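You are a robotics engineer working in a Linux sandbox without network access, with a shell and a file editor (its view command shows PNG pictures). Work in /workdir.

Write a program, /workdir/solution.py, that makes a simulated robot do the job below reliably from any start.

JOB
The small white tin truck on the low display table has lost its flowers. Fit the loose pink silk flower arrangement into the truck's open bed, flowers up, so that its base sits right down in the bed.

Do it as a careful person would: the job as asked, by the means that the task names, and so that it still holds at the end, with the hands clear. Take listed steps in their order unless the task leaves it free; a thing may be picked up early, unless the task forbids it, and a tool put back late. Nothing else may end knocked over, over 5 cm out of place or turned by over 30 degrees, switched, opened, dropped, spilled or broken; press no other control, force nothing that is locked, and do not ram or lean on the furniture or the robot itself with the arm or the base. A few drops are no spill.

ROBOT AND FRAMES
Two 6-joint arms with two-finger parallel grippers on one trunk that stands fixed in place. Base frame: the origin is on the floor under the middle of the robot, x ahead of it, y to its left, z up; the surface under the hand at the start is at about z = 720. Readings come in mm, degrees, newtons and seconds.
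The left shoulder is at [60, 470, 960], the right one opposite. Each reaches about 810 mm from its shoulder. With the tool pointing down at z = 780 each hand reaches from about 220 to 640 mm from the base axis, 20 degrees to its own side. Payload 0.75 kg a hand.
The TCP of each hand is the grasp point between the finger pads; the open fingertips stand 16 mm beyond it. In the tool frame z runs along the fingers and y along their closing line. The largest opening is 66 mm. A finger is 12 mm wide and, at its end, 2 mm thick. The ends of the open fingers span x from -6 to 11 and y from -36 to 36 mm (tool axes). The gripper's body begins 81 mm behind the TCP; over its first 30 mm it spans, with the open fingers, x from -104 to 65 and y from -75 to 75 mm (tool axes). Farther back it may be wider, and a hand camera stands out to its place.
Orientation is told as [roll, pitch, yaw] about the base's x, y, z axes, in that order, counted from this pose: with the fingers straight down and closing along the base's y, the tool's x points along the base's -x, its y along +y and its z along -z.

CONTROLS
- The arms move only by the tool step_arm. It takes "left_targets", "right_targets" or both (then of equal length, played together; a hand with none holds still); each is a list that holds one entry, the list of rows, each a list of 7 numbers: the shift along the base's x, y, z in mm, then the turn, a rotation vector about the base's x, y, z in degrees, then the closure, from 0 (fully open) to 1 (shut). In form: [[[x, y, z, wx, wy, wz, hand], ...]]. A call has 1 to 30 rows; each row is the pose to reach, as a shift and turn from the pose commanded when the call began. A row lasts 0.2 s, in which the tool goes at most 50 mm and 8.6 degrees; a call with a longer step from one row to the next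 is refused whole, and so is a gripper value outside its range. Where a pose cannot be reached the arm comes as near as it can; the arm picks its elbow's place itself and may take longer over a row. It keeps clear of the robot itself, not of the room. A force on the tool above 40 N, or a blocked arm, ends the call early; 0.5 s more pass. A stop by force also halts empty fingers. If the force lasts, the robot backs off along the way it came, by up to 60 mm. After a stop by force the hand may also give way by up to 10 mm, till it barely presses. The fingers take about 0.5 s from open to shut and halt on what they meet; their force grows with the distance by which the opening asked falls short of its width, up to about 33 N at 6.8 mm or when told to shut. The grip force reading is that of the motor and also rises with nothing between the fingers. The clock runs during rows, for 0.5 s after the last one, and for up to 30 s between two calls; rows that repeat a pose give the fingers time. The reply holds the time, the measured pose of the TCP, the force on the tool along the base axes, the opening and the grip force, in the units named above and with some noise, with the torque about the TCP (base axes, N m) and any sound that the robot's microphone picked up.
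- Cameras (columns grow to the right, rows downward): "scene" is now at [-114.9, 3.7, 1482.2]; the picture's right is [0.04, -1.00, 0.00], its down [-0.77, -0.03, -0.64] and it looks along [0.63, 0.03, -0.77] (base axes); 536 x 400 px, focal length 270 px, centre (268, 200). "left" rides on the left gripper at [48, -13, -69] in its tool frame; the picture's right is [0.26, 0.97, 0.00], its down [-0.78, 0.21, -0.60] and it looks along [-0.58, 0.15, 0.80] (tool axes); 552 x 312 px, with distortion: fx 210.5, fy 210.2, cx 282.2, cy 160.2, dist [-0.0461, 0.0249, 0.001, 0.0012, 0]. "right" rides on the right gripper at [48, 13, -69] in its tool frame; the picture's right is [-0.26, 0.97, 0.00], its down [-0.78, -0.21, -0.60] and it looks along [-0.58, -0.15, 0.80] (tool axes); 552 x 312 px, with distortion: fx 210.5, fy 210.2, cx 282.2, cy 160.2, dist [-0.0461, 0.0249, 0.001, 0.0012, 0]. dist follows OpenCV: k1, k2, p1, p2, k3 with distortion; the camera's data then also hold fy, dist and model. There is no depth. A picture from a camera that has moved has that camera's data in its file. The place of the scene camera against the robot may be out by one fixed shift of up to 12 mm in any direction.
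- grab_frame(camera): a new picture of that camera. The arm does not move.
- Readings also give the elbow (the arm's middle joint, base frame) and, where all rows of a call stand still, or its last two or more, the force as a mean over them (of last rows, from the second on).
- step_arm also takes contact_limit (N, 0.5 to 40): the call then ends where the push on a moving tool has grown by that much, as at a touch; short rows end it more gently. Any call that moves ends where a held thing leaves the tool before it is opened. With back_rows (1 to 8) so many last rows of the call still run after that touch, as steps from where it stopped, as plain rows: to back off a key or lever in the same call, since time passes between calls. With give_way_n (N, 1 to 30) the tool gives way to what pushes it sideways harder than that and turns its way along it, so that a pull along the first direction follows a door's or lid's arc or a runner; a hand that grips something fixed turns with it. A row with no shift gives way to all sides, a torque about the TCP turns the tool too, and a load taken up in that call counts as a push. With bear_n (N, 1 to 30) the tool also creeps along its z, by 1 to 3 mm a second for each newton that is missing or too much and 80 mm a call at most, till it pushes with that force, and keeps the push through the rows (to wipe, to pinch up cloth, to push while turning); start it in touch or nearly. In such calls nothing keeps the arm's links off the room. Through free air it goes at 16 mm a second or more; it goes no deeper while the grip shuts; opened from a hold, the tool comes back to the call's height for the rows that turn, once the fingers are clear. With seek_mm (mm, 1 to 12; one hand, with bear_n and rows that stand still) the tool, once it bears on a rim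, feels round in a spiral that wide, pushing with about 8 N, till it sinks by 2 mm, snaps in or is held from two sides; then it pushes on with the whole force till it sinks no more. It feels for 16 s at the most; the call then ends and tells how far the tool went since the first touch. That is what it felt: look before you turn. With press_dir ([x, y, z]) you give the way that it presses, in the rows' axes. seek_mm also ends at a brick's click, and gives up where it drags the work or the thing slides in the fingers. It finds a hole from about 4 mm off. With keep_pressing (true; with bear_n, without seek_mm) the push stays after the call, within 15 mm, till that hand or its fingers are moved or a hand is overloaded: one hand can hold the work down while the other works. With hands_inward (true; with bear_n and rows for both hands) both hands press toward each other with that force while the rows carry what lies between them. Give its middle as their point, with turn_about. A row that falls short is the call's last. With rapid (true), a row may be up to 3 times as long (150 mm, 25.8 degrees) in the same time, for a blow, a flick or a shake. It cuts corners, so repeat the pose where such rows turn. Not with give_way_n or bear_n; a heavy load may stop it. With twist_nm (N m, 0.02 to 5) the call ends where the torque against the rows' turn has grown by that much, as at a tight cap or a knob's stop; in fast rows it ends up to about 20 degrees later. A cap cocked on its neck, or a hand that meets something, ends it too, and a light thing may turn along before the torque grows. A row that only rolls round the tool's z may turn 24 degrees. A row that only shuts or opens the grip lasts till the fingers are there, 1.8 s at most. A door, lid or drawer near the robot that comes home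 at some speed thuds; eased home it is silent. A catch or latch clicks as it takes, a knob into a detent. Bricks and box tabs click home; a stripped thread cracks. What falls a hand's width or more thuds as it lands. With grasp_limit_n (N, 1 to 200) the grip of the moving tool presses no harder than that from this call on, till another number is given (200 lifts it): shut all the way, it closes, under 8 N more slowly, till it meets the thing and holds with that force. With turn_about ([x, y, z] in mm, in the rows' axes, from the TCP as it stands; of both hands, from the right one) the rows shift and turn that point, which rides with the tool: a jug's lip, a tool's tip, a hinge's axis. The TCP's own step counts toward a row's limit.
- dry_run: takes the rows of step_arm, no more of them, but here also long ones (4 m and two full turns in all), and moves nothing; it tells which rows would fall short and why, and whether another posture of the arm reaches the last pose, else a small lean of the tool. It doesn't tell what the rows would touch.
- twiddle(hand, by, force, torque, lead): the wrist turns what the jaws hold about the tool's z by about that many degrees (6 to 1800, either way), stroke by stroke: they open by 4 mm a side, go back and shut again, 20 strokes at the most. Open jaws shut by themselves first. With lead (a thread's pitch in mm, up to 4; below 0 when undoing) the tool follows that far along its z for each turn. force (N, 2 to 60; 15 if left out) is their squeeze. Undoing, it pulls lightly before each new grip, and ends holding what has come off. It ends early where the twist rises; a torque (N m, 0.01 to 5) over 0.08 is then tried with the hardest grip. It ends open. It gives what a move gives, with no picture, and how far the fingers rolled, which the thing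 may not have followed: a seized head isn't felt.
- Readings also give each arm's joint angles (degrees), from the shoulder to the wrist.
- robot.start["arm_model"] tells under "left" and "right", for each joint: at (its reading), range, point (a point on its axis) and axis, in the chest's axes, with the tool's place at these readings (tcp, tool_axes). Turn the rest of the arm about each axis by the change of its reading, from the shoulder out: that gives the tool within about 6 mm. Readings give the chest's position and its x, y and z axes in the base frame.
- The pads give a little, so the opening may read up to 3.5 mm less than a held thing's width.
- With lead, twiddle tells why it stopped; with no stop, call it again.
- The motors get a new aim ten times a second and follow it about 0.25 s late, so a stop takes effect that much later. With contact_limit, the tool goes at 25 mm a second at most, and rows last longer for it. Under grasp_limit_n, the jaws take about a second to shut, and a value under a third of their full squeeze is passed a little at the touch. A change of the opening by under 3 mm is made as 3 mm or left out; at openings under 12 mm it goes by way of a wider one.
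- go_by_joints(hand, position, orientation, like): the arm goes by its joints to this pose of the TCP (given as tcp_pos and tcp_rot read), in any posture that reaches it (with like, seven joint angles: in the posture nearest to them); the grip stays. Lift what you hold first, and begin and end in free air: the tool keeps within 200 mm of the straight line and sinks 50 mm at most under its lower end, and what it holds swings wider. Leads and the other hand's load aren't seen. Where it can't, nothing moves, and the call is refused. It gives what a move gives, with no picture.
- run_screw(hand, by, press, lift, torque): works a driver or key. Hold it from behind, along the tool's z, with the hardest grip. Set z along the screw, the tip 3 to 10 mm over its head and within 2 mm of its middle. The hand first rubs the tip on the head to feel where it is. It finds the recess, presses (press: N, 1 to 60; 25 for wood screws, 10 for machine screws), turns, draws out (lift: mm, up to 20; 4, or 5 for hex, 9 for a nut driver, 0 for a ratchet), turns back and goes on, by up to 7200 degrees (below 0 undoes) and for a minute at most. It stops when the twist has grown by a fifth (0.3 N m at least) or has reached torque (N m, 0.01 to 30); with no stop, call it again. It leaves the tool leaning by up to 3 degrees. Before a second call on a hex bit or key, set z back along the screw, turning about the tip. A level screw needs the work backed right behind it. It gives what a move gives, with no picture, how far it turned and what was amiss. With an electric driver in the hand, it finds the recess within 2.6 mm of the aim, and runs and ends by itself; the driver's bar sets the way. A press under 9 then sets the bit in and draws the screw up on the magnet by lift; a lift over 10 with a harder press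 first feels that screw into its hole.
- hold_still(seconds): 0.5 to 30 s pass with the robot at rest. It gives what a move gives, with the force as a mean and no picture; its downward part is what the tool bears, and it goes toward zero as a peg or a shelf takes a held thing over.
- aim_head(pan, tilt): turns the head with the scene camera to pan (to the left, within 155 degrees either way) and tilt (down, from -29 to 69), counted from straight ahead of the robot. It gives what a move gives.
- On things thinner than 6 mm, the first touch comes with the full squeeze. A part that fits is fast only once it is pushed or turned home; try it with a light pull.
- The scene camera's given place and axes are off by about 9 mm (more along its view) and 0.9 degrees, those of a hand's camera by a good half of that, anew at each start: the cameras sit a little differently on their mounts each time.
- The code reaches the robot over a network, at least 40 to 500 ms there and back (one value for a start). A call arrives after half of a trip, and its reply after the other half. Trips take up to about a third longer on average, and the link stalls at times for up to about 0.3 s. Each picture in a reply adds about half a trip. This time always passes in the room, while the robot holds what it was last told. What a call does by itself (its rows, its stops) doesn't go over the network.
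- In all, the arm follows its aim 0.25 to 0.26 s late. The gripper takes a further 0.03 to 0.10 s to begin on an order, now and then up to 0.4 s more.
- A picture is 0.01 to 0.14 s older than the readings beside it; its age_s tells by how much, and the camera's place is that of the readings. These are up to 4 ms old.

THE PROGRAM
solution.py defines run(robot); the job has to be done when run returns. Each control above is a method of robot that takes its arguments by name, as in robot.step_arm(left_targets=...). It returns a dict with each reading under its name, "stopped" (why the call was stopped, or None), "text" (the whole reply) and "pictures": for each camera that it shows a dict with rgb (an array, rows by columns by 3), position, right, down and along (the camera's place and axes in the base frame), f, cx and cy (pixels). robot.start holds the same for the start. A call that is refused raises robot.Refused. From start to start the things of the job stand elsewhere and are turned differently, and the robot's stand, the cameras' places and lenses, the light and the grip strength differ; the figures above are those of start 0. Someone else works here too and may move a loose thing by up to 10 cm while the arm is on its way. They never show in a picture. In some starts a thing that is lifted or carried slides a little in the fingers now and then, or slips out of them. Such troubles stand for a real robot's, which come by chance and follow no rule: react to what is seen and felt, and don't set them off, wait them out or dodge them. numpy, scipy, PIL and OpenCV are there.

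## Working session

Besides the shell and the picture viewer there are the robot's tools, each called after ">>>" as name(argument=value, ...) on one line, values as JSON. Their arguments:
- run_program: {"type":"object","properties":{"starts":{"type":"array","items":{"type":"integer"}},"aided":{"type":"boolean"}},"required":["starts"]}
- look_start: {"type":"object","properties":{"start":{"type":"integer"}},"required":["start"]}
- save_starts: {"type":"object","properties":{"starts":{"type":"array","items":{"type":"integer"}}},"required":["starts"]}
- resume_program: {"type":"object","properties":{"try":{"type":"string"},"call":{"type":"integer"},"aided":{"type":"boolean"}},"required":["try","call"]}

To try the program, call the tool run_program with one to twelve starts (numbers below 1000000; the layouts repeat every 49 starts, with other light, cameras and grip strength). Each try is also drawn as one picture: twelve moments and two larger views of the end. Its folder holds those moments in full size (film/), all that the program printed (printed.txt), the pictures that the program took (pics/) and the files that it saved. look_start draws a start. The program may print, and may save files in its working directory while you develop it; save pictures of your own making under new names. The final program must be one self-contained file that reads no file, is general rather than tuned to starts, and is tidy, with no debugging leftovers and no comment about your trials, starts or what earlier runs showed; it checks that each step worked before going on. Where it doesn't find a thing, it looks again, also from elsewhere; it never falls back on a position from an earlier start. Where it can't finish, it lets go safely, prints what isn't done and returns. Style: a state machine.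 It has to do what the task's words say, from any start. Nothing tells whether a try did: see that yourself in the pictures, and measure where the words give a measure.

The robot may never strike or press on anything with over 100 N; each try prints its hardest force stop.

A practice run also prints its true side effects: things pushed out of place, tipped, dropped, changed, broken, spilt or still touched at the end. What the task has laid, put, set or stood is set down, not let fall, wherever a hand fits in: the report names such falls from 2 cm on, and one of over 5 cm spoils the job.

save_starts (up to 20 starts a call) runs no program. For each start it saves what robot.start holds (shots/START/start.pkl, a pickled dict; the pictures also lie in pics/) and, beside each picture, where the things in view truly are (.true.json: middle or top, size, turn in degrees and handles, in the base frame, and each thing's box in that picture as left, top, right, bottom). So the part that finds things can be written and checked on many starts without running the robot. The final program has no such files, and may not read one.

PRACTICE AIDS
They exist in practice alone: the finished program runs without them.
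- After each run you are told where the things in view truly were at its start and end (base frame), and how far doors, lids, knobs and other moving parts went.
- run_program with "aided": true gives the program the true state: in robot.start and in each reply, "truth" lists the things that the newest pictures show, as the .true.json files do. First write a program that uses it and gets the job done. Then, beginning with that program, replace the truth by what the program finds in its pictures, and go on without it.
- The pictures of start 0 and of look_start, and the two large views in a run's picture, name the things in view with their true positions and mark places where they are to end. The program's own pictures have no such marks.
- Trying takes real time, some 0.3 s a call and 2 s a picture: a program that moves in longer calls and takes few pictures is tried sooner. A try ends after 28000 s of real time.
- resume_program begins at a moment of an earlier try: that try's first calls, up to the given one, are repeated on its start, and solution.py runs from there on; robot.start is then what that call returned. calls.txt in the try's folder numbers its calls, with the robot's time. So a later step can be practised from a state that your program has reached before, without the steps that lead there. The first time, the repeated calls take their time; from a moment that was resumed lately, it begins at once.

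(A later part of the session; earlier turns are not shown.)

```bash
cd /workdir; ls; ls dev; wc -l dev/*.py; cat dev/build.sh
```

```text
dev
pics
runs
shots
solution.py
start0
tab.py
arm0.py
arms.py
ba.pkl
ba.py
ba3.pkl
ba3.py
ba_obj.pkl
base.py
block.py
box.pkl
boxfit.py
build.sh
cloud.pkl
common.py
crop.py
depth.pkl
dots.pkl
dots.py
dots2.npy
dots2.py
e1.py
e10.py
e11.py
e12.py
e13.py
e14.py
e15.py
e16.py
e17.py
e18.py
e19.py
e2.py
e3.py
e4.py
e5.py
e6.py
e7.py
e8.py
e9.py
edge.py
fing.py
flow.py
fuse.py
gan.py
geom.py
job.py
kin.py
lib.py
match.pkl
mont.py
mvs.py
plan.py
reach.py
scan.pkl
scan.py
sfm.py
spy.py
tF.pkl
tP.pkl
tcal.py
tcal2.py
tipres.pkl
tips.pkl
tips.py
tips2.py
tobs.py
tplan.py
tr.sh
truck.py
views.py
    58 dev/arm0.py
   165 dev/arms.py
    72 dev/ba.py
    82 dev/ba3.py
    39 dev/base.py
    57 dev/block.py
    52 dev/boxfit.py
    12 dev/common.py
     8 dev/crop.py
    49 dev/dots.py
    56 dev/dots2.py
    20 dev/e1.py
    20 dev/e10.py
    21 dev/e11.py
    12 dev/e12.py
    39 dev/e13.py
    11 dev/e14.py
     8 dev/e15.py
    22 dev/e16.py
    26 dev/e17.py
    22 dev/e18.py
    25 dev/e19.py
    24 dev/e2.py
    26 dev/e3.py
    23 dev/e4.py
    36 dev/e5.py
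    30 dev/e6.py
    18 dev/e7.py
    27 dev/e8.py
    16 dev/e9.py
    91 dev/edge.py
    41 dev/fing.py
   134 dev/flow.py
    30 dev/fuse.py
    13 dev/gan.py
   121 dev/geom.py
   312 dev/job.py
    19 dev/kin.py
    33 dev/lib.py
    16 dev/mont.py
    33 dev/mvs.py
   144 dev/plan.py
    35 dev/reach.py
    23 dev/scan.py
    52 dev/sfm.py
    97 dev/spy.py
    44 dev/tcal.py
    34 dev/tcal2.py
    27 dev/tips.py
    52 dev/tips2.py
    24 dev/tobs.py
    11 dev/tplan.py
    88 dev/truck.py
    11 dev/views.py
  2561 total
cd /workdir/dev; cat geom.py flow.py edge.py block.py truck.py fing.py arms.py plan.py job.py $1 > ../solution.py; python3 -c "import runpy;runpy.run_path('../solution.py')"
```

```bash
cd /workdir/dev; cat job.py
```

```text
# ---------------------------------------------------------------- the job

BLOCK_CORNERS = np.array([(x, y, 0) for x in (-0.5, 0.5) for y in (-0.5, 0.5)]) * BLOCK
GOOD_TRUCK, GOOD_BLOSSOMS = 42, 5.5         # scores from which a fit is believed
FERN_THICKNESS = 7.7, 9.5           # the gap between fingers that have the fern by its thickest part
LEAST_HOLD = 4.0                    # the fingers stay at least this far apart while they hold the fern


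class Stuck(Exception):
    """The job can't go on."""


class Job:
    """A state machine: each state is a method that returns the next one."""

    def __init__(self, robot):
        self.body = Body(robot)
        self.visits = Counter()
        self.truck = None           # the truck's pose as the scene camera has it
        self.truck_for = {}         # the same as each arm's own readings have it
        self.spot = None            # roughly where the flowers were last seen
        self.hand = None            # the hand that is at work
        self.flowers = None         # the arrangement's pose as that hand last saw it
        self.plan = None
        self.grip = None            # the tool's pose in the frame of the arrangement that it holds
        self.poor_grasps = 0
        self.grip_offset = 0        # how far along the fern the next grasp is moved after a poor one
        self.watches = []           # poses from which the watcher looks at the bed; the first is in use
        self.parked = None          # where the watcher saw the truck before anything touched it
        self.seen = None            # the arrangement's pose in the truck's frame as the watcher last saw it

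    def run(self):
        state = self.survey
        while state:
            self.visits[state.__name__] += 1
            if self.visits[state.__name__] > 8:
                raise Stuck(f"the step '{state.__name__}' keeps failing")
            state = state()

    # ------------------------------------------------------------ helpers

    def park(self, *hands):
        for hand in hands:
            self.body.closure[hand] = OPEN
        self.body.move({hand: [parking(hand)] for hand in hands}, speed=200)

    def go_and_look(self, hand, tool):
        self.body.closure[hand] = OPEN
        self.body.move({hand: [tool]}, speed=200)
        return self.body.look(hand)

    def overviews(self):
        """Pictures of the table, from ever more places."""
        yield self.body.look("scene")
        for pan in (0, 30, -30):
            self.body.robot.aim_head(pan=pan, tilt=50)
            yield self.body.look("scene")
        for hand in HANDS:
            yield self.go_and_look(hand, parking(hand) @ pose(turn=(0, -15, 0)))

    def close_views(self, hand, target, leans, distances):
        """Pictures of the target by that hand's camera, from up to three sides."""
        for swing in (0, 30, -30):
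            heading = bearing(hand, target) + swing
            for tool in itertools.islice(vantages(self.body, hand, target, [heading], leans, distances), 1):
                yield self.go_and_look(hand, tool)

    def see_flowers(self, view, near, expected=None):
        """Take the standing arrangement's pose from this picture; False if it isn't found."""
        frame, score = (None, 0) if expected is None else fit_blossoms(view, dots_near(view, near), expected)
        if score < GOOD_BLOSSOMS + 3:
            frame, score = max((frame, score), locate_flowers(view, near, 120), key=lambda fit: fit[1])
        if score < GOOD_BLOSSOMS:
            return False
        self.flowers = self.body.learn_bias(self.hand, frame)
        self.spot = carry(self.flowers, FLOWER_MIDDLE)
        return True

    def holding(self):
        return self.body.gap(self.hand) >= LEAST_HOLD

    def held(self):
        """The pose of the arrangement that the hand holds."""
        return self.body.tool(self.hand) @ inverse(self.grip)

    def bring(self, *stops, speed=40, touching=False):
        """Slowly take the held arrangement through these poses in the truck's frame."""
        tools = [self.truck_for[PLACER] @ stop @ self.grip for stop in stops]
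        return self.body.move({PLACER: tools}, speed=speed, turn_rate=15, touching=touching)

    def let_go(self):
        """Free the fern and rise straight off it."""
        self.spot = carry(self.held(), FLOWER_MIDDLE)
        self.body.set_fingers(self.hand, AJAR)
        self.body.move({self.hand: [raised(self.body.tool(self.hand), 55)]}, speed=80)
        self.body.set_fingers(self.hand, OPEN)

    def watch_bed(self, expected):
        """Let the watcher see the arrangement's pose in the truck's frame; False if it doesn't."""
        view = self.body.look(WATCHER)
        truck, score = track_truck(view, self.truck_for[WATCHER])
        if score < GOOD_TRUCK:
            return False
        self.truck_for[WATCHER] = truck
        if self.parked is None:
            self.parked = truck
        flowers, score = locate_hanging(view, truck @ expected, carry(truck, [0, 0, BED_RIM])[2])
        if score < GOOD_BLOSSOMS:
            return False
        self.seen = inverse(truck) @ flowers
        return True

    def watch_held(self):
        """Watch the held arrangement, and take up how it sits in the fingers and where the truck stands."""
        if not self.watch_bed(inverse(self.truck_for[PLACER]) @ self.held()):
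            return False
        tool = self.body.tool(PLACER)
        held = pose(tool[:3, 3], (self.truck_for[PLACER] @ self.seen)[:3, :3]) @ pose(-self.grip[:3, 3])
        self.grip, self.truck_for[PLACER] = inverse(held) @ tool, held @ inverse(self.seen)
        return True

    # ------------------------------------------------------------ states

    def survey(self):
        """With the hands out of the way, find the truck and the flowers."""
        self.park(*HANDS)
        self.spot = None
        for view in self.overviews():
            if self.truck is None:
                truck, score = search_truck(view, TABLE)
                if score >= GOOD_TRUCK:
                    middle = view.at_height(view.project(carry(truck, TRUCK_MIDDLE)), TABLE + TRUCK_MIDDLE[2])[0]
                    self.truck = upright(middle, yaw_of(truck)) @ pose(-TRUCK_MIDDLE)
            if self.spot is None:
                self.spot = search_flowers(view, TABLE)
            if self.truck is not None and self.spot is not None:
                self.hand = max(HANDS, key=lambda hand: -size(self.spot - carry(MIRROR[hand], SHOULDER)))
                return self.look if self.truck_for else self.sight_truck
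        raise Stuck("the truck wasn't found" if self.truck is None else "the flowers weren't found")

    def sight_truck(self):
        """Let each hand see where the truck stands by its own readings."""
        for hand in (OTHER[self.hand], self.hand):
            for view in self.close_views(hand, carry(self.truck, BED_MIDDLE), (25, 35, 45), (320, 380, 440)):
                truck, score = locate_truck(view, self.truck)
                if score >= GOOD_TRUCK:
                    self.truck_for[hand] = self.body.learn_bias(hand, truck, yaw_of(self.truck))
                    break
            else:
                self.truck, self.truck_for = None, {}
                return self.survey
            if hand != self.hand:
                self.park(hand)
        return self.look

    def look(self):
        """Find the arrangement's pose from above."""
        for view in self.close_views(self.hand, self.spot, (0, 12, 24, 36), (200, 240)):
            if self.see_flowers(view, self.spot):
                return self.choose
        return self.survey

    def choose(self):
        """Plan to take the arrangement into the bed, or else to a spot from where that can be done."""
        body, hand, other = self.body, self.hand, OTHER[self.hand]
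        truck = self.truck_for[hand]
        self.plan = (plan_placing(body, self.flowers, truck, spare=2 if hand == PLACER else 8)
                     or plan_staging(body, self.flowers, truck, (hand, other)))
        if self.plan is None:
            raise Stuck("no hand can reach the arrangement's fern")
        if self.plan.hand != hand:
            self.spot = carry(self.truck_for[other] @ inverse(truck), self.spot)
            self.park(hand)
            self.hand = other
            return self.look
        if self.plan.into_bed:
            at_bed = [truck @ stop @ self.plan.grip for stop in (ARRIVAL, SEATED)]
            self.watches = list(watch_places(body, self.truck_for[WATCHER], at_bed))
            if not self.watches:
                raise Stuck("the other hand finds no place to watch the bed from")
            on_way = [stop @ self.plan.grip for stop in (self.flowers, *self.plan.path)]
            body.move({WATCHER: [standby(self.watches[0], on_way)]}, speed=200)
        return self.approach

    def approach(self):
        """Look again from close by, with the hand already turned for the grasp."""
        planned = self.flowers
        view = self.go_and_look(self.hand, facing(self.body, self.hand, planned @ self.plan.grip, self.spot, 175))
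        if not self.see_flowers(view, self.spot, planned):
            return self.look
        moved = step_between(planned, self.flowers)
        return self.choose if size(moved[:3]) > 30 or abs(moved[5]) > 12 else self.grasp

    def grasp(self):
        """Put the fingers down on both sides of the fern and shut them; the gap tells how well they have it."""
        body, hand = self.body, self.hand
        self.grip = shifted(self.plan.grip, self.grip_offset * FERN_FORWARD)
        goal = self.flowers @ self.grip
        body.closure[hand] = AJAR
        body.move({hand: [raised(goal, 38)]})
        body.settle(hand, goal)
        if size((goal - body.tool(hand))[:3, 3]) < 9:
            body.set_fingers(hand, SHUT)
            self.grip = inverse(self.flowers) @ body.tool(hand)
            gap, (thin, thick) = body.gap(hand), FERN_THICKNESS
            if thin - 0.6 * self.poor_grasps <= gap <= thick + 2 * self.poor_grasps and self.holding():
                self.poor_grasps = self.grip_offset = 0
                return self.lift_over_bed if self.plan.into_bed else self.stage
            self.poor_grasps += 1
            self.grip_offset = np.clip(self.grip_offset + (3 if gap < thin else -4), -6, 6) if gap > 6.2 else 0
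        self.let_go()
        return self.approach

    def stage(self):
        """Move the arrangement just over the table to the planned spot and set it down."""
        body, hand = self.body, self.hand
        height = self.flowers[2, 3] - self.plan.path[0][2, 3]
        stops = [self.flowers] + [raised(stop, height) for stop in self.plan.path[1:]]
        body.move({hand: [raised(stop, SKIM) @ self.grip for stop in stops]})
        if self.holding():
            resting = self.held()
            body.move({hand: [raised(resting, self.flowers[2, 3] + 5 - resting[2, 3]) @ self.grip]}, speed=40)
        self.let_go()
        return self.look

    def lift_over_bed(self):
        """Lift the arrangement and, if the hold is still good, carry it over the bed."""
        body = self.body
        body.move({PLACER: [raised(self.flowers, 35) @ self.grip]}, speed=100)
        if not self.holding():
            return self.recover
        path = way_to_bed(self.held(), self.truck_for[PLACER])
        if not body.move({PLACER: [stop @ self.grip for stop in path]}, speed=130):
            return self.recover
        body.move({WATCHER: self.watches[:1]}, speed=200)
        return self.align

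    def align(self):
        """Bring the block level and square just over the bed's opening."""
        if not self.holding():
            return self.recover
        if not self.watch_held():
            self.watches = self.watches[1:] + self.watches[:1]
            self.body.move({WATCHER: self.watches[:1]})
            return self.align
        corners = carry(self.seen, BLOCK_CORNERS)
        off = np.abs(corners - carry(HOVER, BLOCK_CORNERS)).max(0)
        if (off < [2.2, 2.2, 5.0]).all():
            return self.enter
        lack = HOVER[2, 3] - 3 - corners[:, 2].min()
        self.bring(*([raised(self.seen, lack)] if lack > 0 else []), HOVER)
        return self.align

    def enter(self):
        """Lower the block through the bed's opening, to just over the wheel arches."""
        self.bring(ENTERED, speed=20, touching=True)
        if not self.holding() or not self.watch_held():
            return self.recover
        _, y, z = self.seen[:3, 3]
        if z > BED_RIM - 4:
            self.bring(raised(self.seen, 12))
            return self.align
        return self.pass_arches if y < 0.3 else self.enter

    def pass_arches(self):
        """Put the low side down inside its arch and slide the block over to it, so that the high side clears its own."""
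        if self.seen[2, 3] > ARCH_TOP - 1:
            self.bring(ON_ARCH, speed=15, touching=True)
        else:
            self.bring(PAST_ARCH, speed=8, touching=True)
        if not self.holding() or not self.watch_held():
            return self.recover
        corners = carry(self.seen, BLOCK_CORNERS)
        right, left = corners[::2, 2].mean(), corners[1::2, 2].mean()
        if right < ARCH_TOP - 3.5 and left < ARCH_TOP - 3.5:
            return self.lower
        return self.pass_arches if left < ARCH_TOP - 2 else self.enter

    def lower(self):
        """Lower the block by a step, and see that it went down."""
        height = self.seen[2, 3]
        step = min(height - BED_FLOOR + 1, 14)
        self.bring(raised(SEATED, height - step - BED_FLOOR), speed=20, touching=True)
        if not self.holding() or not self.watch_held():
            return self.recover
        if self.seen[2, 3] < BED_FLOOR + 3:
            return self.release
        if height - self.seen[2, 3] < 0.3 * step:
            self.bring(raised(self.seen, 5))
            return self.enter
        return self.lower

    def release(self):
        self.let_go()
        self.watch_bed(SEATED)
        self.park(*HANDS)
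        return None

    def recover(self):
        self.body.look(OTHER[self.hand])
        self.let_go()
        self.park(*HANDS)
        return None


def run(robot):
    try:
        Job(robot).run()
    except Stuck as reason:
        print("Not done:", reason)
```

```bash
cd /workdir/dev; cat plan.py; cat arms.py
```

```text
# ---------------------------------------------------------------- planning

TABLE = 720.0
PLATFORM_EDGE = 180.0               # the robot's own platform reaches this far over the table
# The arrangement is held by its upright fern, the only part that is both narrow and firm: (heading, lean) of the hand.
FERN = np.array([-36.8, 1.0, 120.5])
FERN_FORWARD = np.array([0.95, -0.32, 0.0])
PLACING_GRIPS = [(-19, 10), (-19, 15), (-19, 20), (-19, 0), (-19, 26)]
GRIPS = PLACING_GRIPS + [(161, 0), (161, -10), (161, 10), (-19, -10), (161, -20), (161, -27), (-19, 34)]
PLACER, WATCHER = HANDS             # one hand lowers the arrangement into the bed, the other one's camera guides it
FOOTPRINT = np.array([(x, side * y, 0) for side in (1, -1) for x, y in
                      [(-87, 10), (-82, 35), (-70, 60), (-45, 68), (-20, 72), (15, 68), (45, 62), (70, 60), (93, 52)]])
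# Poses of the arrangement in the truck's frame.
ARRIVAL = pose([-22, 0, BED_RIM + 33])
TIPPED = (-5, 0, 0)
HOVER = pose([1.0, -0.5, BED_RIM + 10], TIPPED)
ENTERED = pose([1.0, -1.5, ARCH_TOP + 5], TIPPED)
ON_ARCH = pose([1.0, -1.5, ARCH_TOP - 3.5], TIPPED)
PAST_ARCH = pose([1.0, 1.5, ARCH_TOP - 8], TIPPED)
SEATED = pose([0.5, 0, BED_FLOOR])
BED_MIDDLE = np.array([-10.0, 0.0, BED_RIM + 22])
SKIM = 16.0                         # how high it is carried while it is moved about on the table

Plan = namedtuple("Plan", "hand grip path into_bed")


def grip_pose(heading, lean):
    """The tool's pose in the arrangement's frame: fingertips at the fern's foot, pads across its thickest part."""
    return pointing(FERN, heading, lean) @ pose([-5, 0, -12])


def raised(frame, height):
    return shifted(frame, [0, 0, height])


def bearing(hand, place):
    """The heading from that arm's shoulder to the place."""
    x, y = (place - carry(MIRROR[hand], SHOULDER))[:2]
    return np.degrees(np.arctan2(y, x))


def parking(hand):
    place = carry(MIRROR[hand], [300, -350, 1060])
    return pointing(place, bearing(hand, place), 0)


def facing(body, hand, tool, target, distance):
    """The tool moved, without turning, to where its camera has the target ahead of the fingertips."""
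    mount = body.mount[hand]
    sight = mount[:3, :3] @ unit(np.array([0, -0.33, 1]))
    return pose(target, tool[:3, :3]) @ pose(-distance * sight - mount[:3, 3])


def vantages(body, hand, target, headings, leans, distances):
    """Tool poses within reach that show the target."""
    tools = (facing(body, hand, pointing(target, heading, lean), target, distance)
             for distance, lean, heading in itertools.product(distances, leans, headings))
    return (tool for tool in tools if body.reaches(hand, tool, spare=6))


def hands_apart(tool, *others):
    """The least distance between the grippers' bodies' middles."""
    return min(size(carry(tool, [0, 0, -110]) - carry(other, [0, 0, -110])) for other in others)


def clearance(flowers, truck):
    """How far the arrangement's outline stays from the truck and the platform."""
    points = carry(flowers, FOOTPRINT)
    beyond = np.abs(carry(inverse(truck), points)[:, :2] - [88, 0]) - [150, 64]
    return min(size(np.maximum(beyond, 0), axis=1).min(), points[:, 0].min() - PLATFORM_EDGE)


def way_to_bed(flowers, truck):
    """The arrangement's poses on the way up and over the bed, coming from behind the cab."""
    start = inverse(truck) @ flowers
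    (x, y, z), yaw, height = start[:3, 3], yaw_of(start), ARRIVAL[2, 3]
    above = upright([x, y, max(z, height - 12)], yaw)
    beside = upright([min(x, -30), np.clip(y, -110, 110), height], yaw / 2)
    return [truck @ stop for stop in (above, beside, ARRIVAL)]


def plan_placing(body, flowers, truck, spare=2):
    """A plan to take the arrangement straight into the bed, if that is a short way that the placer can go."""
    start = inverse(truck) @ flowers
    if abs(yaw_of(start)) > 50 or start[0, 3] > 60 or size(start[:2, 3]) > 290:
        return None
    path = way_to_bed(flowers, truck)
    stops = [flowers, raised(flowers, 55), *path, truck @ HOVER, truck @ SEATED]
    for grip in itertools.starmap(grip_pose, PLACING_GRIPS):
        if body.reaches(PLACER, *(stop @ grip for stop in stops), spare=spare):
            return Plan(PLACER, grip, path, True)
    return None


def staging_spots(body, flowers, truck):
    """Poses on the table near the truck from which the placer can take the arrangement into the bed; best first."""
    spots = []
    for x, y, yaw in itertools.product(range(-220, 61, 20), range(-220, 221, 20), range(-30, 31, 15)):
        spot = truck @ upright([x, y, 0], yaw)
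        spot[2, 3] = flowers[2, 3]
        if clearance(spot, truck) >= 35:
            cost = size([x, y]) + abs(yaw) + 0.2 * size(spot[:3, 3] - flowers[:3, 3]) - min(clearance(spot, truck), 55) * 2
            spots.append((cost, spot))
    spots.sort(key=lambda entry: entry[0])
    return (spot for spare in (14, 7) for _, spot in spots if plan_placing(body, spot, truck, spare))


def skimming_ways(flowers, spot, truck):
    """Paths just over the table from the arrangement's pose to the spot that keep clear of the truck."""
    turn = wrapped(yaw_of(spot) - yaw_of(flowers))
    least = min(25, clearance(flowers, truck) - 4)
    away = unit((flowers[:3, 3] - carry(truck, TRUCK_MIDDLE)) * [1, 1, 0])
    for detour, angle in itertools.product((0, 30, 60), (turn, turn - 360 * np.sign(turn))):
        shares = np.linspace(0, 1, max(6, int(abs(angle) / 20) + 2))
        path = [upright(flowers[:3, 3] + share * (spot - flowers)[:3, 3] + detour * np.sin(np.pi * share) * away,
                        yaw_of(flowers) + share * angle) for share in shares]
        if abs(angle) < 240 and min(clearance(stop, truck) for stop in path) >= least:
            yield path


def plan_staging(body, flowers, truck, hands):
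    """A plan to move the arrangement along the table to a staging spot."""
    picks = [(hand, grip) for hand in hands for grip in itertools.starmap(grip_pose, GRIPS)
             if body.reaches(hand, flowers @ grip, raised(flowers, 55) @ grip)]
    for spot in itertools.islice(staging_spots(body, flowers, truck), 60 if picks else 0):
        for path, (hand, grip) in itertools.product(skimming_ways(flowers, spot, truck), picks):
            if body.reaches(hand, *(raised(stop, SKIM) @ grip for stop in path[::-1]), raised(spot, 55) @ grip):
                return Plan(hand, grip, path, False)
    return None


def watch_places(body, truck, placer_tools):
    """Poses from which the watcher sees the bed and keeps clear of the placer; best first."""
    for heading in yaw_of(truck) + np.array([55, 64, 47, 72, 40]):
        tools = vantages(body, WATCHER, carry(truck, BED_MIDDLE), [heading], (40, 45, 50), (305, 330, 360, 390))
        yield from itertools.islice((tool for tool in tools if hands_apart(tool, *placer_tools) > 222), 1)


def standby(watch, placer_tools):
    """The watcher's pose swung aside about its shoulder till it is well out of the placer's way."""
    swung = (upright(SHOULDER, -swing) @ shifted(watch, -SHOULDER) for swing in range(0, 61, 5))
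    return next((tool for tool in swung if hands_apart(tool, *placer_tools) > 280), parking(WATCHER))


# ---------------------------------------------------------------- the arms

HANDS = ("left", "right")
OTHER = dict(zip(HANDS, HANDS[::-1]))
OPEN, AJAR, SHUT = 0.0, 0.55, 1.0
SHOULDER = np.array([60.0, -470.0, 960.0])          # the right one; the left arm is reckoned as its mirror image
MIRROR = {"left": np.diag([1.0, -1, 1, 1]), "right": np.eye(4)}
UPPER_ARM, FOREARM, WRIST_TO_TCP, ELBOW_CRANK = 305.9, 300.0, 199.7, 11.23
JOINT_LOW, JOINT_HIGH = np.array([-100, -95, 24, -110, 12, -165]), np.array([120, 66, 165, 110, 120, 165])
JOINT_PLAY = np.array([0.22, 1.15, 0.55, 0.15, 0.3, 0.2])      # how far friction lets each joint trail its aim
DOWN = pose(turn=np.diag([-1.0, 1.0, -1.0]))
QUARTER = Rotation.from_euler("y", 90, degrees=True)


def pointing(position, heading, lean):
    """A tool pose whose fingers lean from straight down toward the heading, with the camera behind them."""
    return upright(position, heading) @ pose(turn=(0, -lean, 0)) @ DOWN


def joints_for(hand, tool):
    """The six joint angles that put the tool there; the arm is stretched where that is too far."""
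    tool = MIRROR[hand] @ tool @ MIRROR[hand]
    wrist = tool[:3, 3] - WRIST_TO_TCP * tool[:3, 2] - SHOULDER
    span = np.clip(size(wrist), 50, UPPER_ARM + FOREARM - 0.01)
    base = np.degrees(np.arctan2(wrist[1], wrist[0]))
    rise = np.degrees(np.arctan2(wrist[2], size(wrist[:2])))
    at_shoulder = np.degrees(np.arccos((UPPER_ARM ** 2 + span ** 2 - FOREARM ** 2) / (2 * UPPER_ARM * span)))
    at_elbow = np.degrees(np.arccos((UPPER_ARM ** 2 + FOREARM ** 2 - span ** 2) / (2 * UPPER_ARM * FOREARM)))
    shoulder, elbow = 90 - ELBOW_CRANK - rise - at_shoulder, 180 + ELBOW_CRANK - at_elbow
    forearm = Rotation.from_euler("ZY", [base, shoulder + elbow - 90], degrees=True)
    in_forearm = forearm.inv() * Rotation.from_matrix(tool[:3, :3]) * QUARTER.inv()
    return np.r_[base, shoulder, elbow, in_forearm.as_euler("XYX", degrees=True)]


def tool_at(hand, joints):
    base, shoulder, elbow = joints[:3]
    upper = Rotation.from_euler("ZY", [base, shoulder + ELBOW_CRANK - 90], degrees=True)
    forearm = Rotation.from_euler("ZY", [base, shoulder + elbow - 90], degrees=True)
    axes = (forearm * Rotation.from_euler("XYX", joints[3:], degrees=True) * QUARTER).as_matrix()
    position = SHOULDER + upper.apply([UPPER_ARM, 0, 0]) + forearm.apply([FOREARM, 0, 0]) + WRIST_TO_TCP * axes[:, 2]
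    return MIRROR[hand] @ pose(position, axes) @ MIRROR[hand]


def leeway(hand, tool):
    """By how many degrees the tightest joint stays inside its comfortable range; below 0 if out of reach."""
    joints = joints_for(hand, tool)
    return min((joints - JOINT_LOW).min(), (JOINT_HIGH - joints).min())


def route(hand, stops, speed, turn_rate):
    """Tool poses 0.2 s apart on straight lines through the stops, starting and ending gently."""
    joints = np.array([joints_for(hand, stop) for stop in stops])
    places = np.array([stop[:3, 3] for stop in stops])
    times = np.maximum(size(np.diff(places, axis=0), axis=1) / speed,
                       size(np.diff(joints[:, [0, 3, 4, 5]], axis=0), axis=1) / turn_rate)
    times = np.r_[0, np.cumsum(times + 1e-3)]
    share = np.linspace(0, 1, int(times[-1] / 0.2) + 3)[1:]
    moments = times[-1] * np.minimum(share * (0.6 + share * (2.05 - 1.65 * share)), 1)
    between = interp1d(times, np.c_[places, joints], axis=0)(moments)
    return [pose(row[:3], tool_at(hand, row[3:])[:3, :3]) for row in between]


def row_steps(start, goal):
    """Poses on the way to the goal, no farther apart than a row may step."""
    shift, turn = np.split(step_between(start, goal), 2)
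    count = int(max(size(shift) / 48, size(turn) / 8.2)) + 1
    return [pose(start[:3, 3] + share * shift, pose(turn=share * turn)[:3, :3] @ start[:3, :3])
            for share in np.arange(1, count + 1) / count]


class Body:
    """The robot with its latest readings.

    The hands truly stand some degrees off their readings, so tool poses here include what the pictures have shown
    of that bias. Moves are aimed from the measured pose and lead each joint by its play."""

    def __init__(self, robot):
        self.robot = robot
        self.reading = robot.start
        self.closure = dict.fromkeys(HANDS, OPEN)
        self.lead = {hand: np.zeros(6) for hand in HANDS}
        self.bias = {hand: np.eye(3) for hand in HANDS}
        self.mount, self.mount_trust = {}, {}
        for hand in HANDS:
            picture = robot.start["pictures"][hand]
            self.mount[hand], self.mount_trust[hand] = inverse(self.tool(hand)) @ View(picture).frame, 0.5
            self.check_mount(hand, picture)

    def check_mount(self, hand, picture):
        if self.mount_trust[hand] < 0.9 and self.closure[hand] == OPEN:
            mount, trust = calibrate_mount(picture, self.mount[hand])
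            if trust > self.mount_trust[hand]:
                self.mount[hand], self.mount_trust[hand] = mount, trust

    def tool_read(self, hand):
        turn = Rotation.from_euler("xyz", self.reading[hand + "_tcp_rot"], degrees=True)
        return pose(self.reading[hand + "_tcp_pos"], turn.as_matrix()) @ DOWN

    def tool(self, hand):
        return turned(self.tool_read(hand), self.bias[hand])

    def gap(self, hand):
        return self.reading[hand + "_finger_gap"]

    def reaches(self, hand, *tools, spare=2):
        return all(leeway(hand, turned(tool, self.bias[hand].T)) >= spare for tool in tools)

    def look(self, camera):
        picture = self.robot.grab_frame(camera=camera)["pictures"][camera]
        if camera not in HANDS:
            return View(picture)
        self.check_mount(camera, picture)
        return View(picture, self.tool(camera) @ self.mount[camera])

    def learn_bias(self, hand, seen, yaw=None):
        """Take up the bias shown by a thing that stands level (at that yaw); gives the thing's corrected pose."""
        turn = upright(np.zeros(3), yaw_of(seen) if yaw is None else yaw)[:3, :3] @ seen[:3, :3].T
        self.bias[hand] = turn @ self.bias[hand]
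        tcp = self.tool(hand)[:3, 3]
        return pose(tcp, turn) @ shifted(seen, -tcp)

    def send(self, rows, **options):
        targets = {hand + "_targets": [[[*map(float, row), self.closure[hand]] for row in rows[hand]]] for hand in rows}
        self.reading = self.robot.step_arm(**targets, **options)
        return not self.reading["stopped"]

    def set_fingers(self, hand, closure):
        self.closure[hand] = closure
        self.send({hand: np.zeros((2, 6))})

    def aims_through(self, hand, goals, speed, turn_rate):
        """The poses to aim at row by row, from the present one on, and the joint angles aimed at in the end."""
        aims = [self.tool_read(hand)]
        joints, lead = joints_for(hand, aims[0]), self.lead[hand]
        for tool in route(hand, aims + [turned(goal, self.bias[hand].T) for goal in goals], speed, turn_rate):
            joints, before = joints_for(hand, tool), joints
            lead = np.clip(lead + 8 * (joints - before), -JOINT_PLAY, JOINT_PLAY)
            aims += row_steps(aims[-1], tool_at(hand, joints + lead - self.lead[hand]))
        return aims, joints + lead

    def move(self, paths, speed=160, turn_rate=36, touching=False, **options):
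        """Take each of these hands through its list of tool poses; False if something stopped the arms."""
        plans = {hand: self.aims_through(hand, goals, speed, turn_rate) for hand, goals in paths.items()}
        count = max(len(aims) for aims, _ in plans.values())
        for first in range(0, count - 1, 30):
            parts = {hand: (aims + aims[-1:] * count)[first:min(first + 31, count)] for hand, (aims, _) in plans.items()}
            if not self.send({hand: [step_between(part[0], aim) for aim in part[1:]] for hand, part in parts.items()},
                             **options):
                self.lead.update({hand: np.zeros(6) for hand in paths})
                return False
        for hand, (_, aimed) in plans.items():
            short = aimed - joints_for(hand, self.tool_read(hand))
            self.lead[hand] = short if touching else np.clip(short, -JOINT_PLAY, JOINT_PLAY)
        return True

    def settle(self, hand, goal, **options):
        """Go slowly to this pose, and once more if the hand came to rest beside it."""
        for _ in range(2):
            if not self.move({hand: [goal]}, speed=40, turn_rate=12, **options):
                return False
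            if size(step_between(self.tool(hand), goal)) < 1.5:
                break
        return True
```

```bash
cd /workdir/dev; cat geom.py flow.py
```

```text
import itertools
from collections import Counter, namedtuple

import cv2
import numpy as np
from numpy.lib.stride_tricks import sliding_window_view
from scipy.interpolate import interp1d
from scipy.ndimage import gaussian_filter1d, map_coordinates
from scipy.optimize import least_squares
from scipy.spatial.transform import Rotation


# ---------------------------------------------------------------- poses (4 x 4, mm, degrees)

def pose(position=(0, 0, 0), turn=(0, 0, 0)):
    """A pose from a position and a rotation vector or matrix."""
    out = np.eye(4)
    out[:3, :3] = turn if np.ndim(turn) == 2 else Rotation.from_rotvec(turn, degrees=True).as_matrix()
    out[:3, 3] = position
    return out


def upright(position, yaw):
    return pose(position, (0, 0, yaw))


def carry(frame, points):
    return np.asarray(points, float) @ frame[:3, :3].T + frame[:3, 3]


def shifted(frame, shift):
    return pose(shift) @ frame


def turned(frame, turn):
    """The pose turned about its own origin by a rotation matrix in the base's axes."""
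    return pose(frame[:3, 3], turn @ frame[:3, :3])


def step_between(start, goal):
    """The shift and the rotation vector from one pose to another, as six numbers."""
    turn = Rotation.from_matrix(goal[:3, :3] @ start[:3, :3].T)
    return np.r_[goal[:3, 3] - start[:3, 3], turn.as_rotvec(degrees=True)]


def wrapped(angle):
    return (angle + 180) % 360 - 180


def yaw_of(frame):
    return np.degrees(np.arctan2(frame[1, 0] - frame[0, 1], frame[0, 0] + frame[1, 1]))


def tilt_of(frame):
    return np.degrees(np.arccos(np.clip(frame[2, 2], -1, 1)))


def unit(vectors):
    return vectors / np.maximum(np.linalg.norm(vectors, axis=-1, keepdims=True), 1e-9)


inverse = np.linalg.inv
size = np.linalg.norm


# ---------------------------------------------------------------- pictures

class View:
    """A picture with its lens and the pose of its camera."""

    def __init__(self, picture, frame=None):
        self.rgb = np.asarray(picture["rgb"], np.float32)
        self.grey = self.rgb.mean(2)
        self.log_grey = np.log(self.grey + 20)
        self.focal = picture["f"]
        self.lens = np.array([[self.focal, 0, picture["cx"]],
                              [0, picture.get("fy", self.focal), picture["cy"]], [0, 0, 1]])
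        self.dist = np.array(picture.get("dist", np.zeros(5)), float)
        if frame is None:
            axes = np.array([picture["right"], picture["down"], picture["along"]]).T
            frame = pose(picture["position"], Rotation.from_matrix(axes).as_matrix())
        self.frame = frame
        self.eye = frame[:3, 3]

    def depth(self, points):
        return (points - self.eye) @ self.frame[:3, 2]

    def project(self, points):
        local = (points - self.eye) @ self.frame[:3, :3]
        x, y = np.moveaxis(np.clip(local[..., :2] / np.maximum(local[..., 2:], 1), -2, 2), -1, 0)
        k1, k2, p1, p2, k3 = self.dist
        r2 = x * x + y * y
        gain = 1 + r2 * (k1 + r2 * (k2 + r2 * k3))
        flat = np.stack([x * gain + 2 * p1 * x * y + p2 * (r2 + 2 * x * x),
                         y * gain + 2 * p2 * x * y + p1 * (r2 + 2 * y * y)], -1)
        return flat * self.lens.diagonal()[:2] + self.lens[:2, 2]

    def rays(self, pixels):
        flat = cv2.undistortPoints(np.reshape(pixels, (-1, 1, 2)).astype(float), self.lens, self.dist)[:, 0]
        return np.c_[flat, np.ones(len(flat))] @ self.frame[:3, :3].T

    def at_height(self, pixels, height):
        """Where the rays through these pixels come down to that height."""
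        rays = self.rays(pixels)
        return self.eye + rays * ((height - self.eye[2]) / np.minimum(rays[:, 2:], -1e-3))

    def shows(self, pixels, margin=2):
        limit = np.array(self.rgb.shape[1::-1]) - 1 - margin
        return ((pixels >= margin) & (pixels <= limit)).all(-1)


def sample(image, pixels):
    return map_coordinates(image, np.moveaxis(pixels[..., ::-1], -1, 0), order=1, mode="nearest")


def blur(image, sigma):
    return cv2.GaussianBlur(image, (0, 0), sigma)


def slopes(image, sigma):
    return [cv2.Sobel(blur(image, sigma), cv2.CV_32F, *way) / 8 for way in ((1, 0), (0, 1))]


# ---------------------------------------------------------------- the flower arrangement
# Its frame: origin under the middle of the block, x along the block toward the end that has no flowers.

BLOCK = np.array([107.0, 72.0, 59.0])
FLOWER_MIDDLE = np.array([-12.0, 0.0, 99.0])
# The dark centre of each blossom: its place, and the way it faces.
BLOSSOMS = np.array([
    [-79.7, -0.5, 93.4, -0.8, -0.2, 0.6], [-73.2, 0.5, 115.9, -0.1, 0.8, -0.6],
    [-73.1, -11.0, 105.8, -0.7, -0.1, 0.7], [-71.2, -44.6, 78.7, -0.7, -0.2, 0.7],
    [-70.0, 39.8, 82.8, -0.8, 0.3, 0.5], [-69.2, -23.0, 94.7, -0.5, -0.7, 0.5],
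    [-68.0, 13.8, 93.6, -0.2, 0.8, 0.5], [-66.2, 3.6, 108.8, -0.1, 0.5, 0.8],
    [-61.2, -27.1, 105.0, 0.2, -0.8, 0.5], [-59.6, -54.0, 80.5, -0.5, -0.7, 0.6],
    [-59.1, 37.8, 90.3, 0.2, 0.7, 0.7], [-57.1, -43.1, 88.2, -0.5, -0.2, 0.9],
    [-55.4, -19.0, 105.9, -0.1, -0.2, 1.0], [-53.6, 49.7, 84.7, -0.1, 0.8, 0.6],
    [-50.6, -36.7, 90.7, -0.2, -0.3, 0.9], [-50.0, -1.2, 109.0, 0.1, -0.2, 1.0],
    [-47.3, -25.1, 103.5, 0.1, -0.5, 0.8], [-45.0, -50.5, 72.6, 0.6, -0.8, 0.1],
    [-20.3, -46.5, 85.5, -0.5, -0.8, 0.3], [-19.9, 69.2, 87.0, 0.0, 0.9, 0.4],
    [-18.1, 41.0, 104.3, -0.1, 0.3, 1.0], [-13.0, -42.8, 96.6, -0.2, -0.2, 0.9],
    [-4.8, -56.2, 83.3, 0.3, -0.9, 0.4], [0.1, -49.5, 93.9, 0.6, -0.6, 0.6],
    [2.2, -37.4, 95.6, 0.2, -0.7, 0.7], [3.7, 45.3, 103.4, 0.9, 0.2, 0.2],
    [12.0, -46.3, 94.5, 0.1, -0.6, 0.8], [13.8, -53.1, 88.3, 0.1, -0.5, 0.9],
    [20.6, -64.6, 84.6, 0.6, -0.8, 0.3], [21.5, 42.7, 95.4, 0.0, 0.5, 0.9],
    [23.6, -60.6, 65.9, -0.5, -0.9, -0.2], [29.4, 30.3, 102.5, 0.3, 0.3, 0.9],
    [29.9, -59.3, 81.9, 0.2, -0.8, 0.5], [33.4, -45.3, 90.2, 0.4, 0.1, 0.9],
    [39.1, -50.7, 67.5, 0.9, -0.3, 0.3], [39.5, 38.9, 102.4, 0.2, 0.0, 1.0],
    [43.5, 48.7, 93.2, 0.4, 0.7, 0.6], [43.5, 23.1, 96.7, 0.8, -0.3, 0.5],
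    [50.7, 34.8, 94.5, 0.5, -0.1, 0.9], [51.3, 37.7, 78.5, 0.9, -0.1, 0.3],
])


def find_dots(view, radius):
    """Pixels of small dark red spots that have lighter petals all round at that radius."""
    green = blur(view.rgb[..., 1], max(0.5, 0.22 * radius))
    dip = blur(green, 0.5 * radius) - green
    tint = blur(view.rgb, 0.3 * radius)
    peaks = (dip == cv2.dilate(dip, np.ones((3, 3)))) & (dip > 0.015 * green) & (tint[..., 0] > 1.15 * tint[..., 1])
    rows, cols = np.nonzero(peaks[1:-1, 1:-1])
    pixels = np.c_[cols, rows] + 1.0
    for axis, step in enumerate(np.eye(2)):
        before, here, after = (sample(dip, pixels.round() + k * step) for k in (-1, 0, 1))
        pixels[:, axis] += np.clip(0.5 * (before - after) / (before - 2 * here + after - 1e-6), -0.49, 0.49)
    angles = np.arange(16) * np.pi / 8
    ring = sample(green, pixels[:, None] + radius * np.c_[np.cos(angles), np.sin(angles)])
    centre = sample(green, pixels)
    rise = ring.min(1) - centre
    return pixels[(rise > 0.03 * (centre + 15)) & (rise > 0.25 * (np.median(ring, 1) - centre))]


def dots_near(view, middle):
    radius = np.clip(2.6 * view.focal / max(view.depth(middle), 1), 2.4, 7)
    return find_dots(view, radius)


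def facing_blossoms(view, frame):
    places = carry(frame, BLOSSOMS[:, :3])
    facing = (unit(view.eye - places) * unit(BLOSSOMS[:, 3:] @ frame[:3, :3].T)).sum(1) > 0.35
    return BLOSSOMS[facing & view.shows(view.project(places), 4) & (view.depth(places) > 30), :3]


def match_blossoms(view, dots, frame, gate):
    places = facing_blossoms(view, frame)
    if not len(places) or not len(dots):
        return places[:0], dots[:0]
    gaps = size(view.project(carry(frame, places))[:, None] - dots, axis=2)
    near = gaps.min(1) < gate
    return places[near], dots[gaps.argmin(1)[near]]


def blossom_score(view, dots, frame):
    """How well the blossoms agree with the dots: about 1 for each."""
    places, pixels = match_blossoms(view, dots, frame, 1.2)
    return np.exp(-(size(view.project(carry(frame, places)) - pixels, axis=1) / 0.9) ** 2).sum()


def adjust(frame, pivot, misfit, spread, scale):
    """Robustly move a pose so that misfit(pose), in pixels, gets small; spread is how far it may be off."""
    about = frame @ pose(pivot)
    moved = lambda step: about @ pose(step[:3], step[3:]) @ pose(-pivot)
    step = np.zeros(6)
    for _ in range(4):
        error = misfit(moved(step))
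        slope = np.array([misfit(moved(step + 0.01 * way)) - error for way in np.eye(6)]).T / 0.01
        weight = 1 / (scale ** 2 + error ** 2)
        stiffness = 1 / np.square(spread)
        step = step - np.linalg.solve(slope.T * weight @ slope + np.diag(stiffness),
                                      slope.T * weight @ error + stiffness * step)
    return moved(step)


def fit_blossoms(view, dots, frame, gates=(4, 3, 2, 1.5, 1.2)):
    """Refine the arrangement's pose; also gives its score."""
    for gate in gates:
        places, pixels = match_blossoms(view, dots, frame, gate)
        if len(places) < 4:
            return frame, 0.0
        frame = adjust(frame, FLOWER_MIDDLE, lambda f: (view.project(carry(f, places)) - pixels).ravel(),
                       [12, 12, 12, 4, 4, 4], 0.3 * gate)
    return frame, blossom_score(view, dots, frame)


def locate_flowers(view, near, reach):
    """The pose of the upright arrangement whose flowers lie within reach of near, and its agreement."""
    dots = dots_near(view, near)
    dots = dots[size(view.at_height(dots, near[2]) - near, axis=1) < reach + 90] if len(dots) else dots
    if len(dots) < 6:
        return None, 0.0
    guesses = []
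    for yaw, rise in itertools.product(range(0, 360, 4), (-14, 0, 14)):
        frame = upright(near + [0, 0, rise], yaw) @ pose(-FLOWER_MIDDLE)
        places = carry(frame, BLOSSOMS[:, :3])
        places = places[(unit(view.eye - places) * (BLOSSOMS[:, 3:] @ frame[:3, :3].T)).sum(1) > 0.5]
        rays = view.rays(dots)
        hits = view.eye + rays * ((places[:, None, 2:] - view.eye[2]) / np.minimum(rays[:, 2:], -1e-3))
        shifts = (hits - places[:, None])[..., :2].reshape(-1, 2)
        bins = np.arange(-reach, reach + 1, 1.5)
        votes = blur(np.histogram2d(*shifts.T, bins=(bins, bins))[0], 1.2)
        best = np.unravel_index(votes.argmax(), votes.shape)
        guesses.append((votes.max(), shifted(frame, [*(bins[list(best)] + 0.75), 0])))
    guesses.sort(key=lambda guess: -guess[0])
    return max((fit_blossoms(view, dots, frame) for _, frame in guesses[:12]), key=lambda fit: fit[1])


def search_flowers(view, table):
    """The place within the arms' reach where the picture is most densely pink, if there is one."""
    white = np.median(view.rgb[view.grey >= np.percentile(view.grey, 85)], axis=0)
    red, green, blue = np.moveaxis(np.log(blur(view.rgb, 0.8) / white + 0.05), -1, 0)
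    pink = (red - green > 0.13) & (red - green < 0.55) & (green - blue < 0.7 * (red - green)) & (red > -1.6)
    places = np.moveaxis(np.mgrid[150:750:6, -750:750:6, :1], 0, -1)[:, :, 0] + [0, 0, table + 90]
    pixels = view.project(places)
    density = blur(sample(pink.astype(np.float32), pixels) * view.shows(pixels) * (view.depth(places) > 30), 6)
    density[size(places[..., :2], axis=2) > 750] = 0
    return places.reshape(-1, 3)[density.argmax()] if density.max() > 0.38 else None
```

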